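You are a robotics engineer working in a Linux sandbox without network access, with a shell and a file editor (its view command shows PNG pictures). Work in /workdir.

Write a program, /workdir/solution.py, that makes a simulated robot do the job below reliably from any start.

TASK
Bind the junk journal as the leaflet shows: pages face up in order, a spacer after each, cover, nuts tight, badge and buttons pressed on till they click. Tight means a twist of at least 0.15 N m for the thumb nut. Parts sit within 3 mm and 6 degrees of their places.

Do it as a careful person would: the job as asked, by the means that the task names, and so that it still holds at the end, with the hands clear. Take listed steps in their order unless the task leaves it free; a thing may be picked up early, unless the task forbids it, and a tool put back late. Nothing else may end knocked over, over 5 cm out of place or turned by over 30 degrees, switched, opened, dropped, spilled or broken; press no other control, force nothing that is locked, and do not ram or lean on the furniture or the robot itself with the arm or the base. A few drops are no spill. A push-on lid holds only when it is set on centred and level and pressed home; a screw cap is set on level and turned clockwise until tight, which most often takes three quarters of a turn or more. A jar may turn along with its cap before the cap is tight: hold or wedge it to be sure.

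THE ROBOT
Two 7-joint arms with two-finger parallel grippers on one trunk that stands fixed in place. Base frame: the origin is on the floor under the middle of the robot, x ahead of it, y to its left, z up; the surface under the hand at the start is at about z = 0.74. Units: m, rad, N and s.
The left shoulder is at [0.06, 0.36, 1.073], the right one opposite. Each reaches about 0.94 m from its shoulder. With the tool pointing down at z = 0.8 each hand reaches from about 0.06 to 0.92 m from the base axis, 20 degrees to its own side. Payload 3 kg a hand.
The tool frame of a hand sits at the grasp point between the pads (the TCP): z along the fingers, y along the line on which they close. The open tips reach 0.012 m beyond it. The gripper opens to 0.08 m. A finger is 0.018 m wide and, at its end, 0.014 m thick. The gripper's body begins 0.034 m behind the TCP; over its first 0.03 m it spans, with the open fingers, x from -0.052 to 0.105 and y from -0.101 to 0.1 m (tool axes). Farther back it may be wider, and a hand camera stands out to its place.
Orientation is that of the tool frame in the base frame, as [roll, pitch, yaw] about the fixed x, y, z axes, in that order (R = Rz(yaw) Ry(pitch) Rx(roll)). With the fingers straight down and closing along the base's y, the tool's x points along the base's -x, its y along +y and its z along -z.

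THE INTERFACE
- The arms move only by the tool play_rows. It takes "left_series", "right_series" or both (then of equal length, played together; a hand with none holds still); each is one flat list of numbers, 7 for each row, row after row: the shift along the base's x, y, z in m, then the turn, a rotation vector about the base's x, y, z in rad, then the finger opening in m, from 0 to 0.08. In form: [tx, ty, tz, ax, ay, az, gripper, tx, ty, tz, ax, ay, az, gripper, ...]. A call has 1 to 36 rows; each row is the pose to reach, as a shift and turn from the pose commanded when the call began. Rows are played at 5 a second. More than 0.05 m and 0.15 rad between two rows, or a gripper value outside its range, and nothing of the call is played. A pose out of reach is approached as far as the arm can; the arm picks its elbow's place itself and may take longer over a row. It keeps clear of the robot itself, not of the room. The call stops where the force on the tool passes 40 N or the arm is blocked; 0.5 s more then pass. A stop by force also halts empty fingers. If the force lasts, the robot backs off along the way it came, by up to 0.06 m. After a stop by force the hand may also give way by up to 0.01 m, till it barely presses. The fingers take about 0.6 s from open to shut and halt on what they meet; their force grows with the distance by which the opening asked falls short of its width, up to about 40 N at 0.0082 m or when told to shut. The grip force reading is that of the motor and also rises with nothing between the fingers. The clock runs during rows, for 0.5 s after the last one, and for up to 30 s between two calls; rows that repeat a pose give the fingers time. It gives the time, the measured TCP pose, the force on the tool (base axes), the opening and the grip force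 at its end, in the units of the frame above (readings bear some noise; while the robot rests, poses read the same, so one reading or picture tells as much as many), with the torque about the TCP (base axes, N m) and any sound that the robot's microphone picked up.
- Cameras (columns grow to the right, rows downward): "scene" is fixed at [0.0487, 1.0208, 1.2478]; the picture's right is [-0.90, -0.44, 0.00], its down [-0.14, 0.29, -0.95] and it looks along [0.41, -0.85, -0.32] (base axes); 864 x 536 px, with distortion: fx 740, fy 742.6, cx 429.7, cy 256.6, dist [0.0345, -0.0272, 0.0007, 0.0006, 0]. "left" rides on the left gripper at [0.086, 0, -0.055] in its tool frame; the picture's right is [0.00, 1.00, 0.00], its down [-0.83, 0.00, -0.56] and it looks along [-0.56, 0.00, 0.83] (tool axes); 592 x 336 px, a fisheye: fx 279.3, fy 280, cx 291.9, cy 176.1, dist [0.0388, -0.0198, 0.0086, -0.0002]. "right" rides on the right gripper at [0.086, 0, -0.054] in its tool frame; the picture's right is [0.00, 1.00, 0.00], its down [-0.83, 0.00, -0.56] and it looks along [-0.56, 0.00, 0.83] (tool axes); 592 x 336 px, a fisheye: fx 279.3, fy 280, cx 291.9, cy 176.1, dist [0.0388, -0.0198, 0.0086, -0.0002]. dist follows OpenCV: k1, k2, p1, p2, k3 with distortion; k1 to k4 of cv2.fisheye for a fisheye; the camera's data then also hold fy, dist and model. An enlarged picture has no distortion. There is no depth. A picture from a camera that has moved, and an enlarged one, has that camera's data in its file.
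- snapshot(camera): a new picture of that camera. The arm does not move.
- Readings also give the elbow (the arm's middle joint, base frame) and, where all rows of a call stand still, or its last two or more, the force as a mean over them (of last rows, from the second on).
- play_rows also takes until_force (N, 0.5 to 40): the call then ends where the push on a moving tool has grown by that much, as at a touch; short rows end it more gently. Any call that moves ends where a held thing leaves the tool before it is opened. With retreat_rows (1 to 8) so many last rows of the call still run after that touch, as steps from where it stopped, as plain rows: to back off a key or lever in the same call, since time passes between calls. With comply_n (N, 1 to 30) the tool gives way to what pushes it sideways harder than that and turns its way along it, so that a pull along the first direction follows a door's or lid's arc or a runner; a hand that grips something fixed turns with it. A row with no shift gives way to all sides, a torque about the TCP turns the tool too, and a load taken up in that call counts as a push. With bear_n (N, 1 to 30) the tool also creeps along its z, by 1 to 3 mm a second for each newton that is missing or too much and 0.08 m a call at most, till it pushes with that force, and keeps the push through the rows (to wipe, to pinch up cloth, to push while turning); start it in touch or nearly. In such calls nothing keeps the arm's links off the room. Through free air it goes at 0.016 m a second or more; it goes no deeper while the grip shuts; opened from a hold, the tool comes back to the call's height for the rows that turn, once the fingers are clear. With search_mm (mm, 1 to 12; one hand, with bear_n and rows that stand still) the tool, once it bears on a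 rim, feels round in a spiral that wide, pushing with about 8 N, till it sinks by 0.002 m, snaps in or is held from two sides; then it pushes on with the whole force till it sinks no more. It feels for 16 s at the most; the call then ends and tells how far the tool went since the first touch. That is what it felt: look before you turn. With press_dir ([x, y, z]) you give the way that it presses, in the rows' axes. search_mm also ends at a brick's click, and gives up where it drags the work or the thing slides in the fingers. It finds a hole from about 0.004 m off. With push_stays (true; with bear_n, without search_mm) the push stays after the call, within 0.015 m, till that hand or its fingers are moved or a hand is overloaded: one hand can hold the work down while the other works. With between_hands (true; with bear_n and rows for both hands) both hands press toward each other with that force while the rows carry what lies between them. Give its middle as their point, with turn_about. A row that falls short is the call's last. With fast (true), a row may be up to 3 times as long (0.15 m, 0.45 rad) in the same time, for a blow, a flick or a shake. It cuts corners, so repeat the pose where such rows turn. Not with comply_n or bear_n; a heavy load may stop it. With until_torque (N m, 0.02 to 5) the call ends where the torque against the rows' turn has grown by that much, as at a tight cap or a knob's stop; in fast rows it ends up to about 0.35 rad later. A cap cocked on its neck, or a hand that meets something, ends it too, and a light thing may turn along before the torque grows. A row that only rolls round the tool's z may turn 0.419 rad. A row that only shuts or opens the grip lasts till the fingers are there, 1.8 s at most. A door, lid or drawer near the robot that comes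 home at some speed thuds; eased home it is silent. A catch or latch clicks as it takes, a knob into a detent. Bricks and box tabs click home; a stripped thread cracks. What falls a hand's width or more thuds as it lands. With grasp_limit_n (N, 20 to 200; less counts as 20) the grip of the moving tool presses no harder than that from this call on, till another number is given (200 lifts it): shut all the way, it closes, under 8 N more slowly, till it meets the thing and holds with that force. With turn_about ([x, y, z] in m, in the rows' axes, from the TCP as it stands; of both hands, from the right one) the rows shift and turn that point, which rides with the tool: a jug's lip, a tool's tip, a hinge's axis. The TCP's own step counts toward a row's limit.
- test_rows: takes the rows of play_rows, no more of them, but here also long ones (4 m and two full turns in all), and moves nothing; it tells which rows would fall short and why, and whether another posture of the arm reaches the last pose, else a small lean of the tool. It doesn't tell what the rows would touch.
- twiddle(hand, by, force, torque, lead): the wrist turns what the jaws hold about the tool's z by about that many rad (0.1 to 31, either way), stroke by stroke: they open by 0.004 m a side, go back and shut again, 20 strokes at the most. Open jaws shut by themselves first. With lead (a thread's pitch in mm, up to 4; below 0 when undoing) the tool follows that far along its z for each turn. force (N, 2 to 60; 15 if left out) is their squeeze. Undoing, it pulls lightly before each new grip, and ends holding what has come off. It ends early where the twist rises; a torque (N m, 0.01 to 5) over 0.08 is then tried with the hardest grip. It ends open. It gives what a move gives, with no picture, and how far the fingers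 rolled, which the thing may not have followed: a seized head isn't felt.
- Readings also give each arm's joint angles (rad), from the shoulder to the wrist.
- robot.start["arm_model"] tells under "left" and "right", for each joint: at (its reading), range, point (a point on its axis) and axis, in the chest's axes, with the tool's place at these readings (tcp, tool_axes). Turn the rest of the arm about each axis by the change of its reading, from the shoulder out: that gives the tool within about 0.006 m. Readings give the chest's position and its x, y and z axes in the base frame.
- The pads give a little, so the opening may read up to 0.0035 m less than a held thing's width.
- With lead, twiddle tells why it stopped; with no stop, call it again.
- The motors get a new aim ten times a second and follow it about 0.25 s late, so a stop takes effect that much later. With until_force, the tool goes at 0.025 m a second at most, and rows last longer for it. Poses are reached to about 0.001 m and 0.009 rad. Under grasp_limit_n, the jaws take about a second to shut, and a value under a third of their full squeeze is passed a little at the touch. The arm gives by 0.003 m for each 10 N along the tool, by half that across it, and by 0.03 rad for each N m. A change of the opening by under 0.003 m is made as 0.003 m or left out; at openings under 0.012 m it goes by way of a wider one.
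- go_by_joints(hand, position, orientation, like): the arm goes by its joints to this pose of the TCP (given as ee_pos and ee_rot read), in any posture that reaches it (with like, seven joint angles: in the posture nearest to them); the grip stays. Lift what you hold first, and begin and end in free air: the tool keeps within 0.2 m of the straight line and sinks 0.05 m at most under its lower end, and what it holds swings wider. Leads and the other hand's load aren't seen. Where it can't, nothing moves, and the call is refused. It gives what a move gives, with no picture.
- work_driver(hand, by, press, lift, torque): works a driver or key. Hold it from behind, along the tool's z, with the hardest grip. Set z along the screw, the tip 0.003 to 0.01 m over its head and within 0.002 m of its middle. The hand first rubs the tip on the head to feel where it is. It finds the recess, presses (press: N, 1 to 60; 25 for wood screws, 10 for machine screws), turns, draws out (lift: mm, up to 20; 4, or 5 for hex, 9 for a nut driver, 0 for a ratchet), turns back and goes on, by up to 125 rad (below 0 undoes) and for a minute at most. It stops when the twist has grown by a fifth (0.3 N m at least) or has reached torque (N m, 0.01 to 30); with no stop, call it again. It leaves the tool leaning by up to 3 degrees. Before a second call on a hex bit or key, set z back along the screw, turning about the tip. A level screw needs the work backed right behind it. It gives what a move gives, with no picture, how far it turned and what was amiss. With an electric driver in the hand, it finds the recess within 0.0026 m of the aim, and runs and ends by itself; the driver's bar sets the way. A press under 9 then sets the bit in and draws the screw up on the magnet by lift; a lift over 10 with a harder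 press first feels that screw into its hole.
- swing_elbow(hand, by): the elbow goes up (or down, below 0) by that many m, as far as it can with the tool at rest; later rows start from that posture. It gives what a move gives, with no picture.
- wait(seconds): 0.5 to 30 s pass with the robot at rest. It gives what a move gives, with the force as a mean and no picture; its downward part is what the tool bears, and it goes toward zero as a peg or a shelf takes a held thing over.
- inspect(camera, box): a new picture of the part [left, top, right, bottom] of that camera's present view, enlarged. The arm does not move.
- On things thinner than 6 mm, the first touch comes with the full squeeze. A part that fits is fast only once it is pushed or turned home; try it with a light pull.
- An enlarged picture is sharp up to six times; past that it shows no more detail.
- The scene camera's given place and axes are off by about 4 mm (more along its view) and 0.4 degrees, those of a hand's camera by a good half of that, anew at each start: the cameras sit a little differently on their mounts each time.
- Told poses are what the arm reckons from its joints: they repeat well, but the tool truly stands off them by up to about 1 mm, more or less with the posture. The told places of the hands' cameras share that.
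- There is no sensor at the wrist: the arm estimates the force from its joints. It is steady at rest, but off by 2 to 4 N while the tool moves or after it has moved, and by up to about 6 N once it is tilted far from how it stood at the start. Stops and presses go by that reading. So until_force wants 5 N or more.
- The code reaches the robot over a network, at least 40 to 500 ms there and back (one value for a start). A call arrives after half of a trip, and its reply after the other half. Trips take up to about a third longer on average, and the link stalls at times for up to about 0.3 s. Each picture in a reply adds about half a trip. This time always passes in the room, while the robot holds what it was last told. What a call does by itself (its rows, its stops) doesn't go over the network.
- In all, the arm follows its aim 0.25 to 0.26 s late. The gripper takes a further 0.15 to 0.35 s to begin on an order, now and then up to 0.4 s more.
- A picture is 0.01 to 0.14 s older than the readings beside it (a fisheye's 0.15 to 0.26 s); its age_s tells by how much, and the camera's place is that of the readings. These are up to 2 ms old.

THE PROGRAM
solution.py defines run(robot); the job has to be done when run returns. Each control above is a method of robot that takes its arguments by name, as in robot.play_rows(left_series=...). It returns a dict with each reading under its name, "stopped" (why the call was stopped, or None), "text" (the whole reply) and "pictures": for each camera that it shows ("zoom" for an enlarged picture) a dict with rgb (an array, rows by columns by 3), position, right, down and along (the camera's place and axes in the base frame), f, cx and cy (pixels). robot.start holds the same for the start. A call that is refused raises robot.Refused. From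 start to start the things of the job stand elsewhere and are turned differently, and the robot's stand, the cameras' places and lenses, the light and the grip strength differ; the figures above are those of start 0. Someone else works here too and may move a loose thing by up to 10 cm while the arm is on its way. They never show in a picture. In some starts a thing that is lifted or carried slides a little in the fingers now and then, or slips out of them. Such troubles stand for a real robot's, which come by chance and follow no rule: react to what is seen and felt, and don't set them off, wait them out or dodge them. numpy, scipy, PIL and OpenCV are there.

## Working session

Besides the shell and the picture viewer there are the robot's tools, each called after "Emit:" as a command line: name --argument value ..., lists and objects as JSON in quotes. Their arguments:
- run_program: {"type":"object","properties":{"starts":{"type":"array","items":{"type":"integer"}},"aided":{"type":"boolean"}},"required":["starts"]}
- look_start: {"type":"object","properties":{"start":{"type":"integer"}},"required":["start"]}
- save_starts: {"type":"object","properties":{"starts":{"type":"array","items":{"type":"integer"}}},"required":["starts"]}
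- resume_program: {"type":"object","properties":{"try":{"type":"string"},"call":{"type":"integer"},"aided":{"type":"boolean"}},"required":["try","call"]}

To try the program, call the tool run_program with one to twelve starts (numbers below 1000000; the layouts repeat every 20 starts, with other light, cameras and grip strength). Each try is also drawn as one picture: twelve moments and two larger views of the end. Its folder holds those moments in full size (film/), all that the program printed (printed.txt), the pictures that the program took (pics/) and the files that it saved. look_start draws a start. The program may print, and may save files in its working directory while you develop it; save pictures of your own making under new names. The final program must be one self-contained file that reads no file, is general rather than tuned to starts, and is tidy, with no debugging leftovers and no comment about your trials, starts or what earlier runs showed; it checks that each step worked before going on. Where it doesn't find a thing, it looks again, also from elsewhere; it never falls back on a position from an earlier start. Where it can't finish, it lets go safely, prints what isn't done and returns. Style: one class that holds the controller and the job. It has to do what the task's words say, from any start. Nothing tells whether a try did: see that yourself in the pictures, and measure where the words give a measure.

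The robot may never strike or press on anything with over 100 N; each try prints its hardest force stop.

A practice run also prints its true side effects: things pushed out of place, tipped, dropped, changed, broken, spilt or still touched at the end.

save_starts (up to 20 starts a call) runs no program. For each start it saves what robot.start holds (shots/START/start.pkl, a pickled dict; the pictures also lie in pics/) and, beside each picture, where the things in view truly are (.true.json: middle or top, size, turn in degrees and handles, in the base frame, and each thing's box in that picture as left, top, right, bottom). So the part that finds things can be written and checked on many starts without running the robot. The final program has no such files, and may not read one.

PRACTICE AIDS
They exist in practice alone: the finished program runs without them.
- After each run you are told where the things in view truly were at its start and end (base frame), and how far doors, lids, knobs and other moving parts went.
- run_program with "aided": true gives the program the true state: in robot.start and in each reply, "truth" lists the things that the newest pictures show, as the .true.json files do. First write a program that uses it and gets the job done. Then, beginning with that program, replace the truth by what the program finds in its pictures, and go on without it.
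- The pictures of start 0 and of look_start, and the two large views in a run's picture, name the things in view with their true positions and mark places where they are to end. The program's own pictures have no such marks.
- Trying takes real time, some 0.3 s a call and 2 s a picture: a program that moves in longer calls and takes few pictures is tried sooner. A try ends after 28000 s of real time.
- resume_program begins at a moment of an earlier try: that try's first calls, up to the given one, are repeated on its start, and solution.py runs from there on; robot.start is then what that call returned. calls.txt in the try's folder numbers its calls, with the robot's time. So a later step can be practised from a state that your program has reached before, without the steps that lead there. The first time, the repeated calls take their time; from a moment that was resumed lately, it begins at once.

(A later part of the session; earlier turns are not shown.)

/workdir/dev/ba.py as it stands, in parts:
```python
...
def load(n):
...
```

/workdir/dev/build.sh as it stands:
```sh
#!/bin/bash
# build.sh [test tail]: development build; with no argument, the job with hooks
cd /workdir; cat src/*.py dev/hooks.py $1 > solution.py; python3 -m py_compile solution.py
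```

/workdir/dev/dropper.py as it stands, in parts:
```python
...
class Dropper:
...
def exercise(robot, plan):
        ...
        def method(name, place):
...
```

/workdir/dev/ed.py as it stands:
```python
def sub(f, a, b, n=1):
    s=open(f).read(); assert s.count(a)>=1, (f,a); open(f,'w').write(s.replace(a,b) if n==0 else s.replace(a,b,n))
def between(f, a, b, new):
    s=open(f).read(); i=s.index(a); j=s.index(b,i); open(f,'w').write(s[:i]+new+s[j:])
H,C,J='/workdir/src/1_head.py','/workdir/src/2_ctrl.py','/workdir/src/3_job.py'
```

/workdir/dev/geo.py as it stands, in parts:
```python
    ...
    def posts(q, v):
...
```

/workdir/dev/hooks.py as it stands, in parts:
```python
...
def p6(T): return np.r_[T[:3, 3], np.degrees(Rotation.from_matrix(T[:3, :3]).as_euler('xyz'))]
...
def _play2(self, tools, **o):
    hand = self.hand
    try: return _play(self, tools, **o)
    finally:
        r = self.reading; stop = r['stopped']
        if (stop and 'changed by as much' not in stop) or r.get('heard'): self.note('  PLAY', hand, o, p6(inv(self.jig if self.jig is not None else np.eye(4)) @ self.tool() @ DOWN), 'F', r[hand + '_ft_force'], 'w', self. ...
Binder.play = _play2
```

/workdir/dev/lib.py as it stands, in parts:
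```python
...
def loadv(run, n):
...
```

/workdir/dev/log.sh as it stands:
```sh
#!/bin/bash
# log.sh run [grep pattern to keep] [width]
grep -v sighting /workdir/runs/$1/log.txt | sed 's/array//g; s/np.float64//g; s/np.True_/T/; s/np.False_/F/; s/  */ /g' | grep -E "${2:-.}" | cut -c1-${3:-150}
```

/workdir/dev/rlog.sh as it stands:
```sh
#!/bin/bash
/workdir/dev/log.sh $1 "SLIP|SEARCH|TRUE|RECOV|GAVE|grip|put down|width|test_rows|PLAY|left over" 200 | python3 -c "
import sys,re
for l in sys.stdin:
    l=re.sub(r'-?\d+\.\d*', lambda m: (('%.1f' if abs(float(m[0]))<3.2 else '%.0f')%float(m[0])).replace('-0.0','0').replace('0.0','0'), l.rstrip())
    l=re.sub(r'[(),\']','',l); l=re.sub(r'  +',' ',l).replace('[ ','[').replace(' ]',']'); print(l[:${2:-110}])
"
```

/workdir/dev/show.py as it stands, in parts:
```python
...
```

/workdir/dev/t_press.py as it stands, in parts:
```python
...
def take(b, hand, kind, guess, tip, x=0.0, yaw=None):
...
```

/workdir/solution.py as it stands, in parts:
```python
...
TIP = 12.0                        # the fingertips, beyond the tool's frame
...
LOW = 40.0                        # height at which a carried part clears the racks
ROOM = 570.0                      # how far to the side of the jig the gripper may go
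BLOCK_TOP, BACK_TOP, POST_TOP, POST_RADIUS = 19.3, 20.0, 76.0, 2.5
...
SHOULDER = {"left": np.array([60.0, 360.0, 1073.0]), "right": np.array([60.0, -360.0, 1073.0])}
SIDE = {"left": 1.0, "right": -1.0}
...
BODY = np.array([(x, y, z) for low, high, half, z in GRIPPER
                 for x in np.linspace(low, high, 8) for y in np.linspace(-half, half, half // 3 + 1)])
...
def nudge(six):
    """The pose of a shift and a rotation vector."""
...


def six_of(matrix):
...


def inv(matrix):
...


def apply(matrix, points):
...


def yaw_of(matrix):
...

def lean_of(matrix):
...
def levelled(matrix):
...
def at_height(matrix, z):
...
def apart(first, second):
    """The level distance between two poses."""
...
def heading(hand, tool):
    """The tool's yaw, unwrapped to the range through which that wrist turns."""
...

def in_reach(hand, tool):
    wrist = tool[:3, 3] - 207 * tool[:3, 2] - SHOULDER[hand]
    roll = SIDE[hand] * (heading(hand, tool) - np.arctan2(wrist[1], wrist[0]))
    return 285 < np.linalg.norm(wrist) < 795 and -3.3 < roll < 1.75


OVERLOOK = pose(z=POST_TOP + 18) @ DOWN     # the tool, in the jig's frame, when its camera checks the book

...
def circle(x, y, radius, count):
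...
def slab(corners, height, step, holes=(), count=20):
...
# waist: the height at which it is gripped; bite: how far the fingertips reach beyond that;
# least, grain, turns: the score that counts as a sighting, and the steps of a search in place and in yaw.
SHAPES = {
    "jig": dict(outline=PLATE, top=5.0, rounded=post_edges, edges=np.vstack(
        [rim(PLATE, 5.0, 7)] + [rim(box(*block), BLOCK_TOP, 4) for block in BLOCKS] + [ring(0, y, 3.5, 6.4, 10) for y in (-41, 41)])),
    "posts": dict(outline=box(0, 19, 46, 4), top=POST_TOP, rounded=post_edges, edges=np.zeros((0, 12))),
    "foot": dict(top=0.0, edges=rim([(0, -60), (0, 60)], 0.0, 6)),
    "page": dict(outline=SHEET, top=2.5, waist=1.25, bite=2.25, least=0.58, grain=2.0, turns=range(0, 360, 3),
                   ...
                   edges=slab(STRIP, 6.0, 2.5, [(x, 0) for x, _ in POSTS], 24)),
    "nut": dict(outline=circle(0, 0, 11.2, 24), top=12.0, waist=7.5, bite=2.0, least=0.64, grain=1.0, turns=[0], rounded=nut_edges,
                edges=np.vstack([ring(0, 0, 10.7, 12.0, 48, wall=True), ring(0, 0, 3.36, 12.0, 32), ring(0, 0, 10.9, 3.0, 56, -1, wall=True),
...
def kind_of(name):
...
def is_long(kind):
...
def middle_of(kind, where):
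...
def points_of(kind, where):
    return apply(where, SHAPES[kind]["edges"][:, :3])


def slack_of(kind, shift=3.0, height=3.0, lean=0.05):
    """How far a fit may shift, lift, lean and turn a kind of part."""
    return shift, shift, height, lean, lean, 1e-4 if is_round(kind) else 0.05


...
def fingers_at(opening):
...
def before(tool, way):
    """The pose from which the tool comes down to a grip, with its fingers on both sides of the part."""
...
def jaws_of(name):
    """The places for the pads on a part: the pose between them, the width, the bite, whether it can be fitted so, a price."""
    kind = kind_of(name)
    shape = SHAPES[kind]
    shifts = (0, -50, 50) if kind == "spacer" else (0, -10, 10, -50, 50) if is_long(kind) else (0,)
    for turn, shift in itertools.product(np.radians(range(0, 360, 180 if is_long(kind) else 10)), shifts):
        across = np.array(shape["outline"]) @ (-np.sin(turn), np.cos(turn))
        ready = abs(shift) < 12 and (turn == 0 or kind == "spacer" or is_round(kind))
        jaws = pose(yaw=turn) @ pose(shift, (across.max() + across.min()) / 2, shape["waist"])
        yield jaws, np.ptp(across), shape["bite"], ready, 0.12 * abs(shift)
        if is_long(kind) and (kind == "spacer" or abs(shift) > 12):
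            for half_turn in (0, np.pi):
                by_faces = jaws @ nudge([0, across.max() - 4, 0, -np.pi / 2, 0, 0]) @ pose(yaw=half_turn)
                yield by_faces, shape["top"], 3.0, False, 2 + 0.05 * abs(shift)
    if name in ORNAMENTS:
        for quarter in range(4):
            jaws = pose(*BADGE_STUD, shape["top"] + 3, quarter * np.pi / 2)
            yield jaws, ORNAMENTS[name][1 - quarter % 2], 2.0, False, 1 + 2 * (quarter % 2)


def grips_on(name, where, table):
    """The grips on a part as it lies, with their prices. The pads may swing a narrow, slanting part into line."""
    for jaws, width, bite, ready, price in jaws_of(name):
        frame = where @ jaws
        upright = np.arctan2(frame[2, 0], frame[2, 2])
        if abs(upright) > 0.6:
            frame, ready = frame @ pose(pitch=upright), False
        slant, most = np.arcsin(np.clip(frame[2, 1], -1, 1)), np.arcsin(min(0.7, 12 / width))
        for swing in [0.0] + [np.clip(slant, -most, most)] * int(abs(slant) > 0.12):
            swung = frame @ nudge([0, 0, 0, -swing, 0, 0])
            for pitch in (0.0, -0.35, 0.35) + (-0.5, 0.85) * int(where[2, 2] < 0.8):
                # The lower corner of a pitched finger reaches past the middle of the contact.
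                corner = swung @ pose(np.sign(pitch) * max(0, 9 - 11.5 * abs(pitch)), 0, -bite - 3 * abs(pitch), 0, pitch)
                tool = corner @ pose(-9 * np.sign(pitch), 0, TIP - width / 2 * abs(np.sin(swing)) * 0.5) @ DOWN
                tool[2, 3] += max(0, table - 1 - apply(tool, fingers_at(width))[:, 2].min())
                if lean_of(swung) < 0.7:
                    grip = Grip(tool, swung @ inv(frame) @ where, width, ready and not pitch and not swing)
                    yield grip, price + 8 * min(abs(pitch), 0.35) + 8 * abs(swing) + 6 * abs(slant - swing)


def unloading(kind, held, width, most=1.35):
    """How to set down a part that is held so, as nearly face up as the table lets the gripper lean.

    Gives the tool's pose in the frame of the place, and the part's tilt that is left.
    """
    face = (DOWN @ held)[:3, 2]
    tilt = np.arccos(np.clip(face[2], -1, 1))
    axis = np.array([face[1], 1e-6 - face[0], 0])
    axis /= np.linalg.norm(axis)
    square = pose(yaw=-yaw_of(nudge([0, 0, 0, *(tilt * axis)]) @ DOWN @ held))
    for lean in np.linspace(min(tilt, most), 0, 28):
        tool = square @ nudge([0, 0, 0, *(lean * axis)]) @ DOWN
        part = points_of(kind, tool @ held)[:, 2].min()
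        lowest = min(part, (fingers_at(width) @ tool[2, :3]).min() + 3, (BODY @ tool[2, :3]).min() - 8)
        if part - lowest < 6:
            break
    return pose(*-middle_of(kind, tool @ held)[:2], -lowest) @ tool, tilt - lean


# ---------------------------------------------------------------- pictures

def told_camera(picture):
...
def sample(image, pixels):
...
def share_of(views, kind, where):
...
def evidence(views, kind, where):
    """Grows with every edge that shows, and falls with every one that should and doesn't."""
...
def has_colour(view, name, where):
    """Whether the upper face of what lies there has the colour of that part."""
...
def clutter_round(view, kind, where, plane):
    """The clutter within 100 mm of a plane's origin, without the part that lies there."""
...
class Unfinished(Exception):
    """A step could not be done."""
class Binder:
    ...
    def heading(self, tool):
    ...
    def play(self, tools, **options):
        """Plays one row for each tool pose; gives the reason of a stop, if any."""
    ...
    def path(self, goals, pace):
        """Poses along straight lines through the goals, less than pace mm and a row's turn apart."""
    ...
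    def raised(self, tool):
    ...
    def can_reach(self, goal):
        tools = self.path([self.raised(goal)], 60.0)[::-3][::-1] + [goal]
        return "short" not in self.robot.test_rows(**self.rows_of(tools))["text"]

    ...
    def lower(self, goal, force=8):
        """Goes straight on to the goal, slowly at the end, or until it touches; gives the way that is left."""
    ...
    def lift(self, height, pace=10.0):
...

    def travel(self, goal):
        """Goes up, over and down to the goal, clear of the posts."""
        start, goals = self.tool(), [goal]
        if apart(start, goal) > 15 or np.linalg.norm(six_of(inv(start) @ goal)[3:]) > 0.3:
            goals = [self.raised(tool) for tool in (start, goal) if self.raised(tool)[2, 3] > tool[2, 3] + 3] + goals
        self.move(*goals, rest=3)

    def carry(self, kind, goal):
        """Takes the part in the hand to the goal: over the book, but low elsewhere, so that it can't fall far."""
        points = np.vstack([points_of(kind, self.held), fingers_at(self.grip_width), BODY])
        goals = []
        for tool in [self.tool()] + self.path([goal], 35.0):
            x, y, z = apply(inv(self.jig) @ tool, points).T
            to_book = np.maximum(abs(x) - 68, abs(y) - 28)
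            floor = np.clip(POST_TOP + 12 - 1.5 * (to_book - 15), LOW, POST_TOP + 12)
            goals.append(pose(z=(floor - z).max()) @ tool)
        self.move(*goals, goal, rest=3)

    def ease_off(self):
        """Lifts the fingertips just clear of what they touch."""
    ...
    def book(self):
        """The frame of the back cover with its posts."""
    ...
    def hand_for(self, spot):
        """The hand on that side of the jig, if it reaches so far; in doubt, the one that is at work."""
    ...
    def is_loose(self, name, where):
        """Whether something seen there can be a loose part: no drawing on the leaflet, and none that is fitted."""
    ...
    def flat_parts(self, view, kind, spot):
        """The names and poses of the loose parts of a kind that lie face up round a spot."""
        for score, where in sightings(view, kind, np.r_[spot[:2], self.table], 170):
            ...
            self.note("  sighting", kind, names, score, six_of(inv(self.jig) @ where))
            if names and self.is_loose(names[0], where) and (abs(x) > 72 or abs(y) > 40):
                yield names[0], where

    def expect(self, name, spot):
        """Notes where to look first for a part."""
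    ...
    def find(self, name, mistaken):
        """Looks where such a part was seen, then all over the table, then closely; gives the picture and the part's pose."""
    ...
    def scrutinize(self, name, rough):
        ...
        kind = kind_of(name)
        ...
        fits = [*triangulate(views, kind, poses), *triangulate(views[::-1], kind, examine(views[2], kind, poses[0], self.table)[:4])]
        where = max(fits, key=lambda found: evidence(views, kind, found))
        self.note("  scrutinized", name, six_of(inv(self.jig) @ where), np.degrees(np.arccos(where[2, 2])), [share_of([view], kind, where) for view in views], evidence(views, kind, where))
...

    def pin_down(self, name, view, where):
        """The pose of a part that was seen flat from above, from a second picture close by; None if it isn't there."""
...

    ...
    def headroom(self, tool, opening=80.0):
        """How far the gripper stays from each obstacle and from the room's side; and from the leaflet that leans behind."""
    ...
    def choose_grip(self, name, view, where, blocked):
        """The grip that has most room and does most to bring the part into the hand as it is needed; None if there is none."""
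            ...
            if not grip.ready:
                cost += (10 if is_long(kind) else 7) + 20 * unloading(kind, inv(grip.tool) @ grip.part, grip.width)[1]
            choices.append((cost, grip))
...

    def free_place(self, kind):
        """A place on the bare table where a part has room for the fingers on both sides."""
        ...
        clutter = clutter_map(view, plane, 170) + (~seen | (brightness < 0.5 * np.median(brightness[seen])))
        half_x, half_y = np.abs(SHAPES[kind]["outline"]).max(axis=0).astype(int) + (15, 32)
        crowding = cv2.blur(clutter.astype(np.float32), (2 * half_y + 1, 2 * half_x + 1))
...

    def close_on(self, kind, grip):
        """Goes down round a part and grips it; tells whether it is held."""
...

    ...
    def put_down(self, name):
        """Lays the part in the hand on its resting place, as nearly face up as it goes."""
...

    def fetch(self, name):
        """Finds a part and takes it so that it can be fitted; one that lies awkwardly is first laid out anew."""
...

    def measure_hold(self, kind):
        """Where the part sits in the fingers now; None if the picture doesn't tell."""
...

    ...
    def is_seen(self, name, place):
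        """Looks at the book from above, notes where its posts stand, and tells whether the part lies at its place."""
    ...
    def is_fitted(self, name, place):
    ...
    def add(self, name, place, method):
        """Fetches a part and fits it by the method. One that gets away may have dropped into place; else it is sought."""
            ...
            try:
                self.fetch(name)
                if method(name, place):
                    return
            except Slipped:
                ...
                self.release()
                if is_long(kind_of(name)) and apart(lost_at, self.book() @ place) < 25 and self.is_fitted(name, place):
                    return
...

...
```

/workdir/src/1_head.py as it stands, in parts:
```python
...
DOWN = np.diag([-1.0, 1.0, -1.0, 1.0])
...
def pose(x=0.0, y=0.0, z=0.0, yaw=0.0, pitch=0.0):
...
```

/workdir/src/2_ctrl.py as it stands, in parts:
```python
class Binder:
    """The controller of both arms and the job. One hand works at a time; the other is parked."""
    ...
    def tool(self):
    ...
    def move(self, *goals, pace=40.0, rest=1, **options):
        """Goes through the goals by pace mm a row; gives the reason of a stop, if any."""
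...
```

View /workdir/dev/v.png

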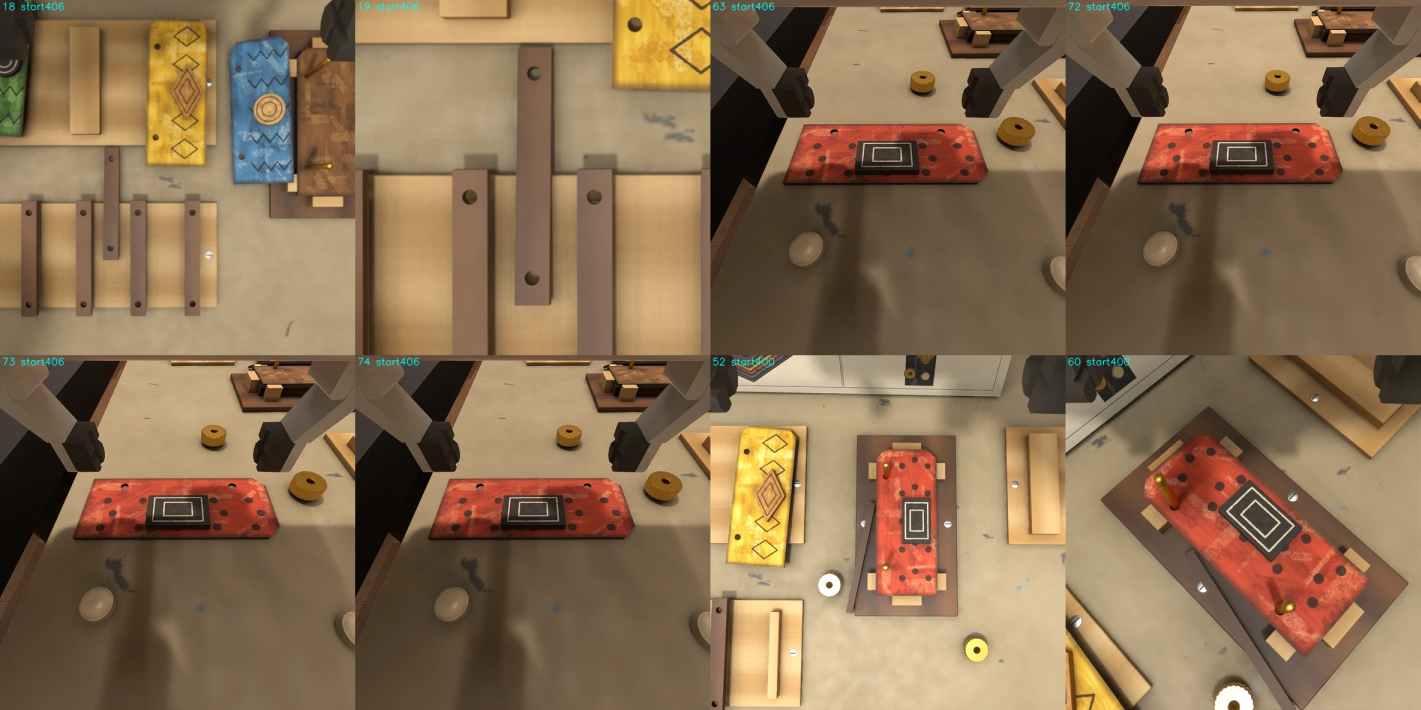

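```bash
cd /workdir && dev/log.sh 020_start406 . 150 | sed -n 6,20p; python3 - <<'E'
import pickle,numpy as np
np.set_printoptions(precision=3,suppress=True,linewidth=200)
s=pickle.load(open('shots/0/start.pkl','rb'))
for h in ('right','left'):
    m=s['arm_model'][h]
    for k,v in m.items():
        if k=='joints':
            for j in v: print(h,j)
        else: print(h,k,v)
E
```

```text
[26 v6] calibrated right [-0.75 0.31 1.55 3.8 0.78 -1.27 -1.4 -0.23 -0.03 -0.08 0.12 0.88] [479.18 -49.75 739.81 0. 0. 0. ] 0.16
[35 v6] touch 0.49
[44 v7] jig 0.97
[48 v8] jig 0.91
[53 v9] jig 0.97
[58 v10] jig 0.88
[61 v11] jig 0.94
[61 v11] calibrated left [ 0.07 -2.14 -4.81 1.32 -0.05 2.28 -0.37 -1.61 -0.46 -0.23 0.13 -5.93] [478.98 -51.57 739.85 0. 0. -0.01] 0.29
[70 v11] touch 0.55
[75 v12] leaflet [193.97 6.01 0. 0. 0. -0.21] 0.84
[75 v12] ===== blue
[78 v13] grip (([ 45.42, 220.55, 25. , 0. , 0. , 0.11]), ((56.0), True)) 0.37 39 [0]
[83 v14] pinned blue 1.0 [-0.46 -0.99 -0.29 0. 0. -0.01]
[92 v14] left over -0.72
[94 v14] width 54.9 29.4
right at [0.27279, -0.16912, 0.09582, 2.21727, 0.01815, 1.09258, 0.35919]
right range [[-2.86234, 2.86234], [-1.72788, 1.72788], [-2.86234, 2.86234], [0.10472, 3.03687], [-2.86234, 2.86234], [-0.57596, 3.12414], [-3.64774, 2.07694]]
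right point [[0.06, -0.36, 0.0], [0.06, -0.36, 0.0], [0.0088, -0.3743, 0.3115], [0.0846, -0.3449, 0.3253], [0.4388, -0.2104, 0.2219], [0.4388, -0.2104, 0.2219], [0.5212, -0.1795, 0.1149]]
right axis [[0.0, 0.0, 1.0], [-0.2694, 0.963, 0.0], [-0.162, -0.0453, 0.9857], [-0.359, 0.9332, -0.0161], [0.8313, 0.3119, -0.4601], [-0.3512, 0.9363, 0.0], [0.0, 0.0, -1.0]]
right slides [False, False, False, False, False, False, False]
right tcp [0.5212, -0.1795, 0.0149]
right tool_axes [[-1.0, 0.0003, 0.0], [0.0003, 1.0, 0.0], [0.0, 0.0, -1.0]]
left at [0.02932, -0.27855, 0.07871, 2.58029, 0.02845, 0.83968, 0.08552]
left range [[-2.86234, 2.86234], [-1.72788, 1.72788], [-2.86234, 2.86234], [0.10472, 3.03687], [-2.86234, 2.86234], [-0.57596, 3.12414], [-3.64774, 2.07694]]
left point [[0.06, 0.36, 0.0], [0.06, 0.36, 0.0], [-0.0268, 0.3625, 0.3038], [0.052, 0.3537, 0.3264], [0.3914, 0.3223, 0.1313], [0.3914, 0.3223, 0.1313], [0.479, 0.3148, 0.0242]]
left axis [[0.0, 0.0, -1.0], [0.0293, 0.9996, 0.0], [0.2748, -0.008, -0.9615], [0.1047, 0.9943, 0.0216], [-0.7414, 0.0636, 0.6681], [0.0858, 0.9963, 0.0004], [0.0004, -0.0005, 1.0]]
left slides [False, False, False, False, False, False, False]
left tcp [0.479, 0.3148, -0.0758]
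left tool_axes [[-1.0, 0.0004, 0.0004], [0.0004, 1.0, 0.0005], [-0.0004, 0.0005, -1.0]]
```

View /workdir/runs/020_start406/film.png

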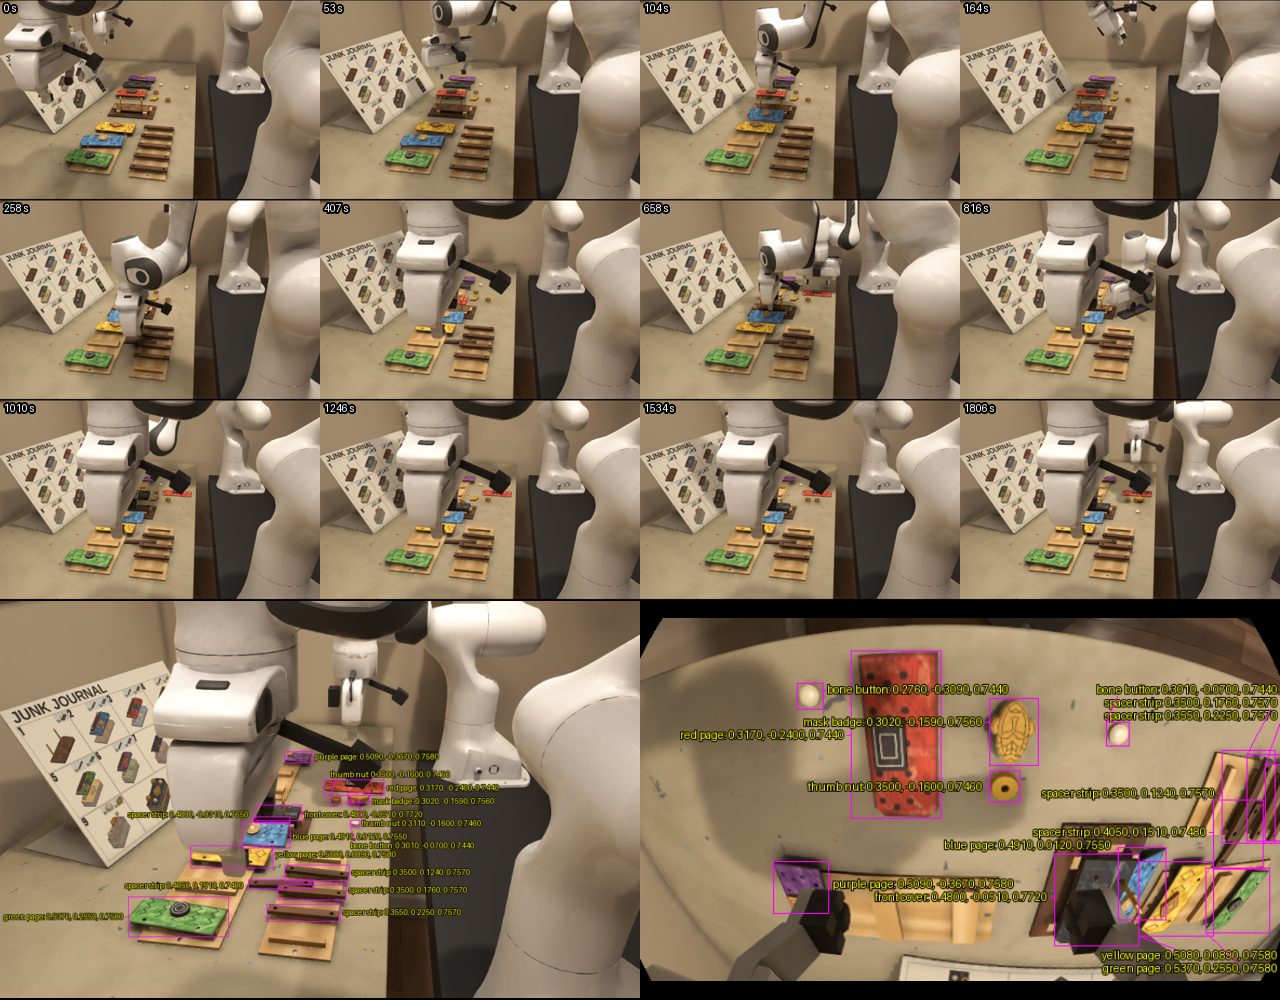

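```bash
cd /workdir && dev/log.sh 020_start406 . 150 | sed -n 21,26p; cat > dev/t_res.py <<'E'
def run(robot):
    b = Binder.__new__(Binder); b.robot = robot; b.reading = robot.start; b.hand = 'right'; b.opening = 80.0; b.heard = ''; b.held = None; b.jig = None; b.table = 740
    def tell(w): r = b.reading; print(w, p6(b.tool() @ DOWN), np.array(r['right_joint angles']), np.array(r['right_elbow']), r.get('stopped'), [l for l in r['text'].split('\n') if 'short' in l][:1])
    tell('start')
    b.reading = robot.swing_elbow(hand='right', by=0.3); tell('swung'); print(b.reading['text'][-400:])
    b.move(pose(z=80) @ b.tool()); tell('up')
    b.reading = robot.swing_elbow(hand='right', by=0.3); tell('swung')
    try:
        b.reading = robot.go_by_joints(hand='right', position=[0.4, -0.25, 1.0], orientation=[3.1416, 0, 3.1416], like=[0.27, -0.17, 0.1, 2.2, 0.0, 1.09, 0.36]); tell('joints'); print(b.reading['text'][-400:])
    except robot.Refused as e: print('refused', e)
    for x, y, z, yaw, pitch in ((320, -250, 760, 0, 0), (320, -250, 760, 1.56, 0), (320, -250, 850, 1.56, 0), (360, -250, 1020, 0, 0.6), (320, -250, 870, 0.8, 0.3), (320, -250, 870, -0.8, 0.3), (480, -50, 850, 0, 0), (360, -500, 1020, 0, 0)):
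        b.move(pose(x, y, z + 30, yaw, pitch) @ DOWN, rest=3); tell('at')
E
dev/build.sh dev/t_res.py; python3 dev/show.py scale=0.7 raw=1 cols=3 020_start406:15,210,232
```

```text
[100 v14] SLIPPED [ 0.22 -0.23 100. -0. -0. -0. ] None
[107 v15] posts [ 0.25 0.19 -0. -0. 0. 0. ] 0.89
[107 v15] seen? blue [-0.4 -0.12 -0.59 -0. 0.06 -0.09] 0.45 0.35
[115 v15] touch -0.5
[116 v15] ===== spacer
[120 v16] grip (([-125.57, 325.42, 27. , 0. , 0. , 0.01]), ((14.0), True)) 5.22 12 [0]
```

Emit:
resume_program --try "020_start406" --call 253

```text
start 406: the program ran to its end; ended at 520 s after 12 calls; force stops 0; side effects: none; picture: runs/021_start406/film.png
truly, at the start (base frame, m): blue page middle [0.526, 0.169, 0.758], turned -84.0 degrees; spacer strip middle [0.355, 0.275, 0.757], turned -90.0 degrees; red page middle [0.52, -0.185, 0.758], turned -90.0 degrees; spacer strip middle [0.355, 0.225, 0.757], turned -90.0 degrees; yellow page middle [0.508, 0.089, 0.758], turned -91.0 degrees; spacer strip middle [0.355, 0.175, 0.757], turned -90.0 degrees; green page middle [0.537, 0.255, 0.758], turned -95.0 degrees; spacer strip middle [0.355, 0.125, 0.757], turned -90.0 degrees; purple page middle [0.509, -0.367, 0.758], turned -94.0 degrees; spacer strip middle [0.355, 0.075, 0.757], turned -90.0 degrees; front cover middle [0.515, -0.281, 0.758], turned -87.0 degrees; thumb nut middle [0.413, -0.227, 0.746], turned -26.0 degrees; thumb nut middle [0.35, -0.16, 0.746], turned 69.0 degrees; mask badge middle [0.411, -0.167, 0.744], turned 136.0 degrees; bone button middle [0.276, -0.309, 0.744], turned 45.0 degrees; bone button middle [0.405, -0.322, 0.744], turned -99.0 degrees
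truly, at the end (base frame, m): blue page middle [0.491, 0.012, 0.755], turned -88.0 degrees; spacer strip middle [0.405, 0.151, 0.748], turned -90.0 degrees; red page middle [0.317, -0.24, 0.744], turned -90.0 degrees; spacer strip middle [0.355, 0.225, 0.757], turned -90.0 degrees; yellow page middle [0.508, 0.089, 0.758], turned -91.0 degrees; spacer strip middle [0.35, 0.174, 0.757], turned -89.0 degrees; green page middle [0.537, 0.255, 0.758], turned -95.0 degrees; spacer strip middle [0.349, 0.125, 0.757], turned -92.0 degrees; purple page middle [0.509, -0.367, 0.758], turned -94.0 degrees; spacer strip middle [0.355, 0.075, 0.757], turned -90.0 degrees; front cover middle [0.515, -0.281, 0.758], turned -87.0 degrees; thumb nut middle [0.413, -0.227, 0.746], turned -26.0 degrees; thumb nut middle [0.35, -0.16, 0.746], turned 69.0 degrees; mask badge middle [0.411, -0.167, 0.744], turned 136.0 degrees; bone button middle [0.276, -0.309, 0.744], turned 45.0 degrees; bone button middle [0.405, -0.322, 0.744], turned -99.0 degrees
the shoulder); short by 0.026 m and 0.0 rad)']
swung [ 318.4  -248.9   796.      0.32   -0.17   89.82] [-0.2   0.07  0.45  3.04 -0.48  0.05 -0.83] [ 0.16 -0.34  1.38] None []
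1.574]
right_ft_force: [-2.0, 1.1, -1.8]
right_ft_torque: [-0.07, -0.16, -0.03]
right_width: 0.0798
right_finger_force: 0.0
right_joint angles: [-0.201, 0.068, 0.45, 3.037, -0.485, 0.054, -0.834]
right_elbow: [0.161, -0.3439, 1.3829]
right hand out of reach, approached as far as the arm can: row 1
chest position: [-0.0002, 0.0, 1.073]
chest axes: [[1.0, 0.0, 0.0], [0.0, 1.0, 0.0], [0.0, 0.0, 1.0]]
up [ 318.3  -248.9   795.9     0.32   -0.17   89.82] [-0.2   0.07  0.45  3.04 -0.48  0.05 -0.83] [ 0.16 -0.34  1.38] None ['right hand out of reach, approached as far as the arm can: row 1 (row 1: joint 4 at its end (1 is at the shoulder); short by 0.027 m and 0.0 rad)']
swung [ 318.3  -248.9   795.9     0.32   -0.17   89.82] [-0.2   0.07  0.45  3.04 -0.48  0.05 -0.83] [ 0.16 -0.34  1.38] None []
joints [ 399.6  -249.6  1000.8     0.09   -0.23   -0.21] [-0.24 -0.58  0.58  2.75  0.39  0.93  0.02] [-0.04 -0.29  1.37] None []
t_ee_pos: [0.3996, -0.2496, 1.0008]
right_ee_rot: [3.14, 0.004, 3.138]
right_ft_force: [-0.9, 1.9, 0.2]
right_ft_torque: [-0.13, -0.22, 0.01]
right_width: 0.0798
right_finger_force: 0.2
right_joint angles: [-0.244, -0.585, 0.576, 2.752, 0.386, 0.929, 0.019]
right_elbow: [-0.042, -0.288, 1.3749]
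chest position: [-0.0003, 0.0001, 1.073]
chest axes: [[1.0, 0.0, 0.0], [0.0, 1.0, 0.0], [0.0, 0.0, 1.0]]
at [ 320.1  -250.5   789.1     0.03    0.      0.03] [-1.08 -0.58  1.91  2.89  1.51  0.54 -0.61] [ 0.04 -0.15  1.32] None []
at [ 320.2  -249.6   790.1    -0.21    0.29   89.59] [-1.11 -0.5   1.94  2.9   1.48  0.46 -2.16] [ 0.05 -0.17  1.33] None []
at [ 320.1  -250.8   880.      0.03    0.11   89.47] [-0.49 -0.77  1.22  3.    1.09  0.82 -1.87] [-0.08 -0.2   1.32] None []
at [ 360.4  -250.   1050.      0.21   34.21   -0.09] [-1.13 -0.92  1.16  2.35  0.61  1.92 -0.42] [ 0.03 -0.12  1.29] None []
at [ 319.8  -250.1   900.6    -0.21   17.13   45.81] [-0.7  -0.99  1.35  2.82  0.88  1.23 -1.03] [-0.08 -0.13  1.26] None []
at [ 319.7  -249.4   899.7    -0.09   17.19  -45.81] [-0.87 -1.09  1.29  2.88  1.23  1.47  0.19] [-0.05 -0.1   1.24] None []
at [479.9  -50.2  879.4   -0.02   0.    -0.26] [-1.15 -1.14  1.7   2.22  1.28  1.22 -0.14] [ 0.02 -0.06  1.2 ] None []
at [ 360.   -499.8  1050.      0.09   -0.06    0.09] [-1.36 -0.99  0.82  2.7   0.69  1.31 -1.03] [ 0.07 -0.12  1.29] None []
```

View /workdir/dev/v.png

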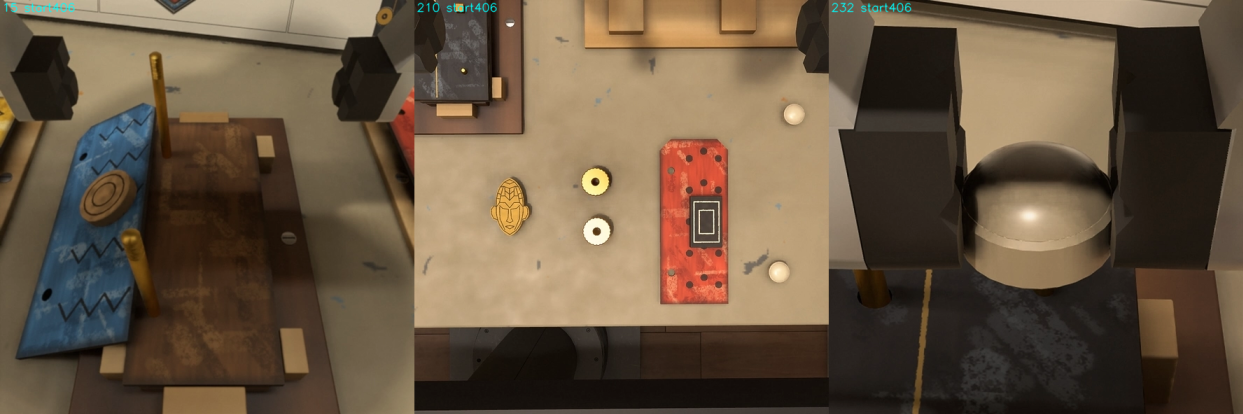

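```bash
cd /workdir/dev && cat > e2.py <<'E'
from ed import *
between(H,"def in_reach(hand, tool):","OVERLOOK =",'''def wrist_of(hand, tool):
    """The way from the shoulder to the wrist."""
    return tool[:3, 3] - 207 * tool[:3, 2] - SHOULDER[hand]


def in_reach(hand, tool):
    wrist = wrist_of(hand, tool)
    roll = SIDE[hand] * (heading(hand, tool) - np.arctan2(wrist[1], wrist[0]))
    return FOLDED < np.linalg.norm(wrist) < 795 and -3.3 < roll < 1.75


def unfolded(hand, tool):
    """The pose, pushed away from the shoulder if the arm would fold up there."""
    wrist = wrist_of(hand, tool)
    least = np.sqrt(max(FOLDED ** 2 - wrist[2] ** 2, 0))
    return pose(*wrist[:2] * max(0, least / np.linalg.norm(wrist[:2]) - 1)) @ tool


''')
sub(H,"ROOM = 570.0 ","FOLDED = 305.0                    # how near the wrist may come to the shoulder\nROOM = 570.0 ")
sub(H,'''    return apply(where, SHAPES[kind]["edges"][:, :3])
''','''    return apply(where, slab(SHAPES[kind]["outline"], SHAPES[kind]["top"], 8)[:, :3])
''')
sub(H,'shifts = (0, -50, 50) if kind == "spacer"','shifts = (0, -35, 35, -56, 56) if kind == "spacer"')
sub(H,"for pitch in (0.0, -0.35, 0.35) + (-0.5, 0.85) * int","for pitch in (0.0, -0.35, 0.35, 0.6) + (-0.5, 0.85) * int")
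sub(H,"price + 8 * min(abs(pitch), 0.35) + 8 * abs(swing)","price + 8 * abs(pitch) * max(where[2, 2], 0) + 8 * abs(swing)")
sub(H,'''        if abs(upright) > 0.6:
            frame, ready = frame @ pose(pitch=upright), False
''','''        ready = ready and (is_long(kind) or where[2, 3] < table + 1 and where[2, 2] > 0.999)
        if abs(upright) > 0.6:
            frame, ready = frame @ pose(pitch=upright), False
''')
between(H,"def unloading(","# ---------------------------------------------------------------- pictures",'''def unloading(kind, held, width, most=1.35):
    """How to set down a part that is held so, as nearly face up as the table lets the gripper lean.

    It is let go in the air only where it would else fall back on its face. Gives the tool's pose in
    the frame of the place, and a price for the tilt that is left and for the fall.
    """
    face = (DOWN @ held)[:3, 2]
    tilt = np.arccos(np.clip(face[2], -1, 1))
    axis = np.array([face[1], 1e-6 - face[0], 0])
    axis /= np.linalg.norm(axis)
    square = pose(yaw=-yaw_of(nudge([0, 0, 0, *(tilt * axis)]) @ DOWN @ held))
    bodies = points_of(kind, held), fingers_at(width), BODY
    for lean in np.linspace(min(tilt, most), 0, 28):
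        tool = square @ nudge([0, 0, 0, *(lean * axis)]) @ DOWN
        lows = [(points @ tool[2, :3]).min() + margin for points, margin in zip(bodies, (0, 3, -7))]
        if lows[0] - min(lows) < 6 or tilt - lean > SHAPES[kind].get("stands", 1.25):
            break
    return pose(*-middle_of(kind, tool @ held)[:2], -min(lows)) @ tool, 20 * (tilt - lean) + 0.15 * (lows[0] - min(lows))


''')
sub(H,'''# least, grain, turns:''','''# stands: the tilt up to which it doesn't fall on its face;
# least, grain, turns:''')
sub(H,"top=12.0, waist=7.5, bite=2.0, least=0.64,","top=12.0, waist=7.5, bite=2.0, stands=1.75, least=0.64,")
sub(J,"+ 20 * unloading(kind,","+ unloading(kind,")

between(C,"    def travel(self, goal):","    def carry(",'''    def cruise(self, *goals):
        """Goes through the goals and round the shoulder, and brings the elbow back up if it has drifted aside."""
        way = self.path(goals, 38.0)
        self.move(*[unfolded(self.hand, tool) for tool in way[:-1]], way[-1], rest=3)
        wrist = wrist_of(self.hand, self.tool())
        elbow = np.multiply(self.reading[self.hand + "_elbow"], 1000) - SHOULDER[self.hand]
        aside = abs(wrist[0] * elbow[1] - wrist[1] * elbow[0]) / np.linalg.norm(wrist[:2])
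        self.note("   elbow", self.hand, aside, np.linalg.norm(wrist), np.array(self.reading[self.hand + "_joint angles"]))
        if aside > 120 and np.linalg.norm(wrist) > FOLDED + 60:
            self.reading = self.robot.swing_elbow(hand=self.hand, by=0.3)
            self.note("   swung", np.array(self.reading[self.hand + "_joint angles"]), self.reading["stopped"])

    def travel(self, goal):
        """Goes up, over and down to the goal, clear of the posts."""
        start, goals = self.tool(), []
        if apart(start, goal) > 15 or np.linalg.norm(six_of(inv(start) @ goal)[3:]) > 0.3:
            goals = [self.raised(tool) for tool in (start, goal) if self.raised(tool)[2, 3] > tool[2, 3] + 3]
        self.cruise(*goals, goal)

''')
sub(C,"        self.move(*goals, goal, rest=3)\n\n    def ease_off","        self.cruise(*goals, goal)\n\n    def ease_off")
sub(C,"tools = self.path([self.raised(goal)], 60.0)","tools = self.path([unfolded(self.hand, self.raised(goal))], 60.0)")
sub(C,"            to_book = np.maximum(abs(x) - 68, abs(y) - 28)\n            floor = np.clip(POST_TOP + 12 - 1.5 * (to_book - 15)","            floor = np.clip(POST_TOP + 12 - 1.5 * (to_book(x, y) - 15)")
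sub(H,"def slack_of(",'''def to_book(x, y):
    """How far a point of the jig's frame lies beside the book."""
    return np.maximum(abs(x) - 68, abs(y) - 28)


def slack_of(''')
sub(J,"self.is_loose(names[0], where) and (abs(x) > 72 or abs(y) > 40):","self.is_loose(names[0], where) and to_book(x, y) > 8:")
between(J,'''        where = max(fits, key=lambda found: evidence(views, kind, found))''',"    def pin_down(",'''        coloured = kind == "page" and has_colour(views[0], name, poses[0]) and not has_colour(views[0], "back", poses[0])
        where = max(fits, key=lambda found: evidence(views, kind, found) - 1000 * (coloured and found[2, 2] < -0.3))
        self.note("  scrutinized", name, six_of(inv(self.jig) @ where), np.degrees(np.arccos(where[2, 2])), np.array([share_of([view], kind, where) for view in views]), evidence(views, kind, where))
        if share_of(views, kind, where) < (0.5 if coloured else 0.7) or not self.is_loose(name, where):
            return None
        return settled(kind, where, self.table)

''')
sub(H,"def to_book(",'''def settled(kind, where, table):
    """A pose that was found in any attitude, made level and set on the table where it nearly is so."""
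    if kind == "spacer" and where[2, 2] < 0:
        where = where @ nudge([0, 0, SHAPES[kind]["top"], np.pi, 0, 0])
    if where[2, 2] < np.cos(0.03 if is_long(kind) else 0.09):
        return where
    return levelled(at_height(where, table) if where[2, 3] < table + 2.5 else where)


def to_book(''')
between(J,"        half_x, half_y = np.abs(SHAPES[kind][\"outline\"]).max(axis=0).astype(int) + (15, 32)","    def close_on(",'''        size = 2 * np.abs(SHAPES[kind]["outline"]).max(axis=0).astype(int)[::-1] + 1
        crowding = sum(weight * cv2.blur(clutter.astype(np.float32), (size + room).tolist()) for weight, room in ((3, (24, 24)), (1, (80, 50))))
        places = [(crowding[170 + x, 170 + y] + 4e-5 * np.hypot(x - 20, y), x, y) for x in range(-30, 81, 10) for y in range(-130, 131, 10)]
        for _, x, y in sorted(places):
            place = plane @ pose(x, y)
            tool = place @ pose(z=TIP) @ DOWN
            if FOLDED + 30 < np.linalg.norm(wrist_of(self.hand, tool)) < 760 and self.headroom(tool)[0].min() > 15:
                return place
        raise Unfinished("there is no room to put the %s down" % kind)

    def drag(self, name, view, where):
        """Draws a part that the fingers can't get round toward open ground, with the shut fingertips on top of it."""
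        kind = kind_of(name)
        middle = middle_of(kind, where)
        plane = pose(*middle[:2], points_of(kind, where)[:, 2].min())
        clutter, points = clutter_round(view, kind, where, plane), points_of(kind, inv(plane) @ where)

        def crowding(way):
            x, y, _ = apply(inv(self.jig), points + plane[:3, 3] + way).T
            return (np.mean([sample(clutter, (points + part * way)[None, :, 1::-1] + 100) for part in (0.3, 0.6, 1.0)])
                    + 0.02 * np.maximum(45 - to_book(x, y), 0).mean() + 0.02 * np.maximum(-200 - x, 0).mean())

        way = min((np.r_[step, 0] for step in circle(0, 0, 32, 12)), key=crowding)
        top = SHAPES[kind]["top"] / 2 * abs(where[2, 2]) + np.abs(SHAPES[kind]["outline"]).max(axis=0)[1] * (lean_of(where) > 1.2)
        tools = [pose(*middle + (0, 0, top), yaw, pitch) @ pose(z=TIP) @ DOWN
                 for pitch in (0.0, 0.3, -0.3, 0.55) for yaw in np.radians(sorted(range(-90, 91, 30), key=abs))]
        tool = max((tool for tool in tools if in_reach(self.hand, tool)), default=None,
                   key=lambda tool: np.sort(np.minimum(self.headroom(pose(z=8) @ tool, 0.0)[0], 8))[:3].sum())
        self.note("DRAG", way, tool is not None and six_of(inv(self.jig) @ tool @ DOWN))
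        if tool is not None:
            self.opening = 0.0
            self.travel(pose(z=35) @ tool)
            if self.lower(pose(z=-12) @ tool, force=6) > 0.5:
                self.play(self.path([pose(*way) @ self.tool()], 3.0), bear_n=5, press_dir=[0, 0, -1])
            self.lift(20)
            self.upset.add(name)

''')
between(J,"    def fetch(self, name):","    def measure_hold(",'''    def take(self, name, view, where, grip):
        """Goes to a part and grips it; tells whether it is held, or None if it wasn't there any more."""
        self.opening = grip.width + 8
        above = before(grip.tool, 45)
        self.travel(above)
        if np.linalg.norm(six_of(inv(above) @ self.tool()) * [1, 1, 1, 50, 50, 50]) > 6:
            return False
        if name not in self.upset:
            pinned = self.pin_down(name, view, where)
            if pinned is None:
                return None
            grip = grip._replace(tool=pinned @ inv(where) @ grip.tool, part=pinned @ inv(where) @ grip.part)
        if self.close_on(kind_of(name), grip):
            return True
        self.move(above, pace=15.0)
        return False

    def fetch(self, name, place):
        """Takes a part so that it can be fitted, first laying it out anew if need be; False if it has dropped into place."""
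        kind, blocked, mistaken, bench = kind_of(name), [], [], None
        for _ in range(20):
            view, where = self.find(name, mistaken)
            middle = middle_of(kind, where)
            if is_long(kind) and np.linalg.norm(middle - middle_of(kind, self.book() @ place)) < 3 and where[2, 2] > 0.998:
                return False
            self.expect(name, middle)
            if self.hand_for(middle) != self.hand:
                continue
            blocked_here = [grip for grip in blocked if apart(grip.part, where) < 10]
            grip = self.choose_grip(name, view, where, blocked_here) if len(blocked_here) < 4 else None
            if grip is None and name not in self.upset:
                mistaken += [where, where]
            elif grip is None:
                self.drag(name, view, where)
                blocked = []
            if grip is None:
                continue
            if bench is None and (name in self.upset or not grip.ready):
                bench = self.free_place(kind)
            taken = self.take(name, view, where, grip)
            if taken is None:
                mistaken.append(where)
            elif not taken:
                blocked.append(grip)
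                if to_book(*apply(inv(self.jig), middle)[:2]) > 40:
                    self.hints[name].append(self.hints[name].pop(0))
            else:
                self.hints[name].pop(0)
                self.resting_place = levelled(self.tool() @ self.held) if bench is None else bench
                self.lift(15, pace=5.0)
                if grip.ready:
                    return True
                self.put_down(name)
                blocked, bench = [], None
        raise Unfinished("the %s could not be picked up" % name)

''')
sub(J,'''                self.fetch(name)
                if method(name, place):
''','''                if not self.fetch(name, place) or method(name, place):
''')
sub(J,"< 25 and self.is_fitted(name, place):","< 10 and self.is_seen(name, place):")
sub('/workdir/dev/hooks.py',"        if (stop and","        if 'out of reach' in r['text']: self.note('  SHORT', [l for l in r['text'].split('\\n') if 'out of reach' in l][0][:200], p6(self.tool() @ DOWN))\n        if (stop and")
E
python3 e2.py && cd .. && cat > dev/t_drop.py <<'E'
def run(robot):
    exercise(robot, [('blue', 1), ('spacer', 2), ('red', 1), ('spacer', 2), ('yellow', 1), ('nut', 1), ('badge', 2), ('button', 2)])
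E
sed -i 's/"SLIP|SEARCH/"DRAG|SHORT|swung|SLIP|SEARCH/' dev/rlog.sh; dev/build.sh "dev/dropper.py dev/t_drop.py" && python3 dev/names.py solution.py | grep -v "unused local"
cat > dev/t_off.py <<'E'
exec(open('/workdir/dev/lib.py').read())
import time
def recs(run):
    f=open(f'/workdir/runs/{run}/recs.pkl','rb')
    while True:
        try: yield pickle.load(f)
        except EOFError: return
class R:
    def test_rows(s,**o): return {'text':'ok'}
def binder(v):
    b=Binder.__new__(Binder); b.robot=R(); b.hand=v['hand']; b.jig=v['jig']; b.table=v['table']; b.play_in_jig=np.eye(4); b.leaflet=pose(x=190); b.fitted=v['fitted']; b.opening=80; b.upset=set()
    b.reading={b.hand+'_ee_pos':v['tool'][:3,3]/1000, b.hand+'_ee_rot':Rotation.from_matrix(v['tool'][:3,:3]).as_euler('xyz')}; b.note=lambda *a: print(*a); return b
if __name__=='__main__':
  for run in ('020_start400','020_start406'):
    for r in recs(run):
        if r[0]=='scr' and r[5] is not None and r[2] in (182,118,123,19,54,222):
            v=loadv(run,r[2]-1); b=binder(v); name=r[1]; w=settled(kind_of(name),r[5],b.table); t=time.time(); print(run,r[2],name,p6(inv(b.jig)@w))
            g=b.choose_grip(name,v,w,[]); print(time.time()-t)
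            if g: u,c=unloading(kind_of(name),inv(g.tool)@g.part,g.width); print('unload',p6(u@DOWN),p6(u@inv(g.tool)@g.part),c)
            b.travel=b.lift=lambda *a: None; b.lower=lambda *a,**k: 0; b.drag(name,v,w)
E
OMP_NUM_THREADS=1 python3 dev/t_off.py
```

```text
undefined kind in grips_on
unused globals ['_', '_time', 'run']
unknown attrs {'note'} never read {'bind', '__init__'}
020_start400 118 nut [-133.35  -88.36   11.95  177.67   -1.72 -120.18]Traceback (most recent call last):
  File "/workdir/dev/t_off.py", line 18, in <module>
    g=b.choose_grip(name,v,w,[]); print(time.time()-t)
  File "<string>", line 1126, in choose_grip
  File "<string>", line 343, in grips_on
NameError: name 'kind' is not defined
```

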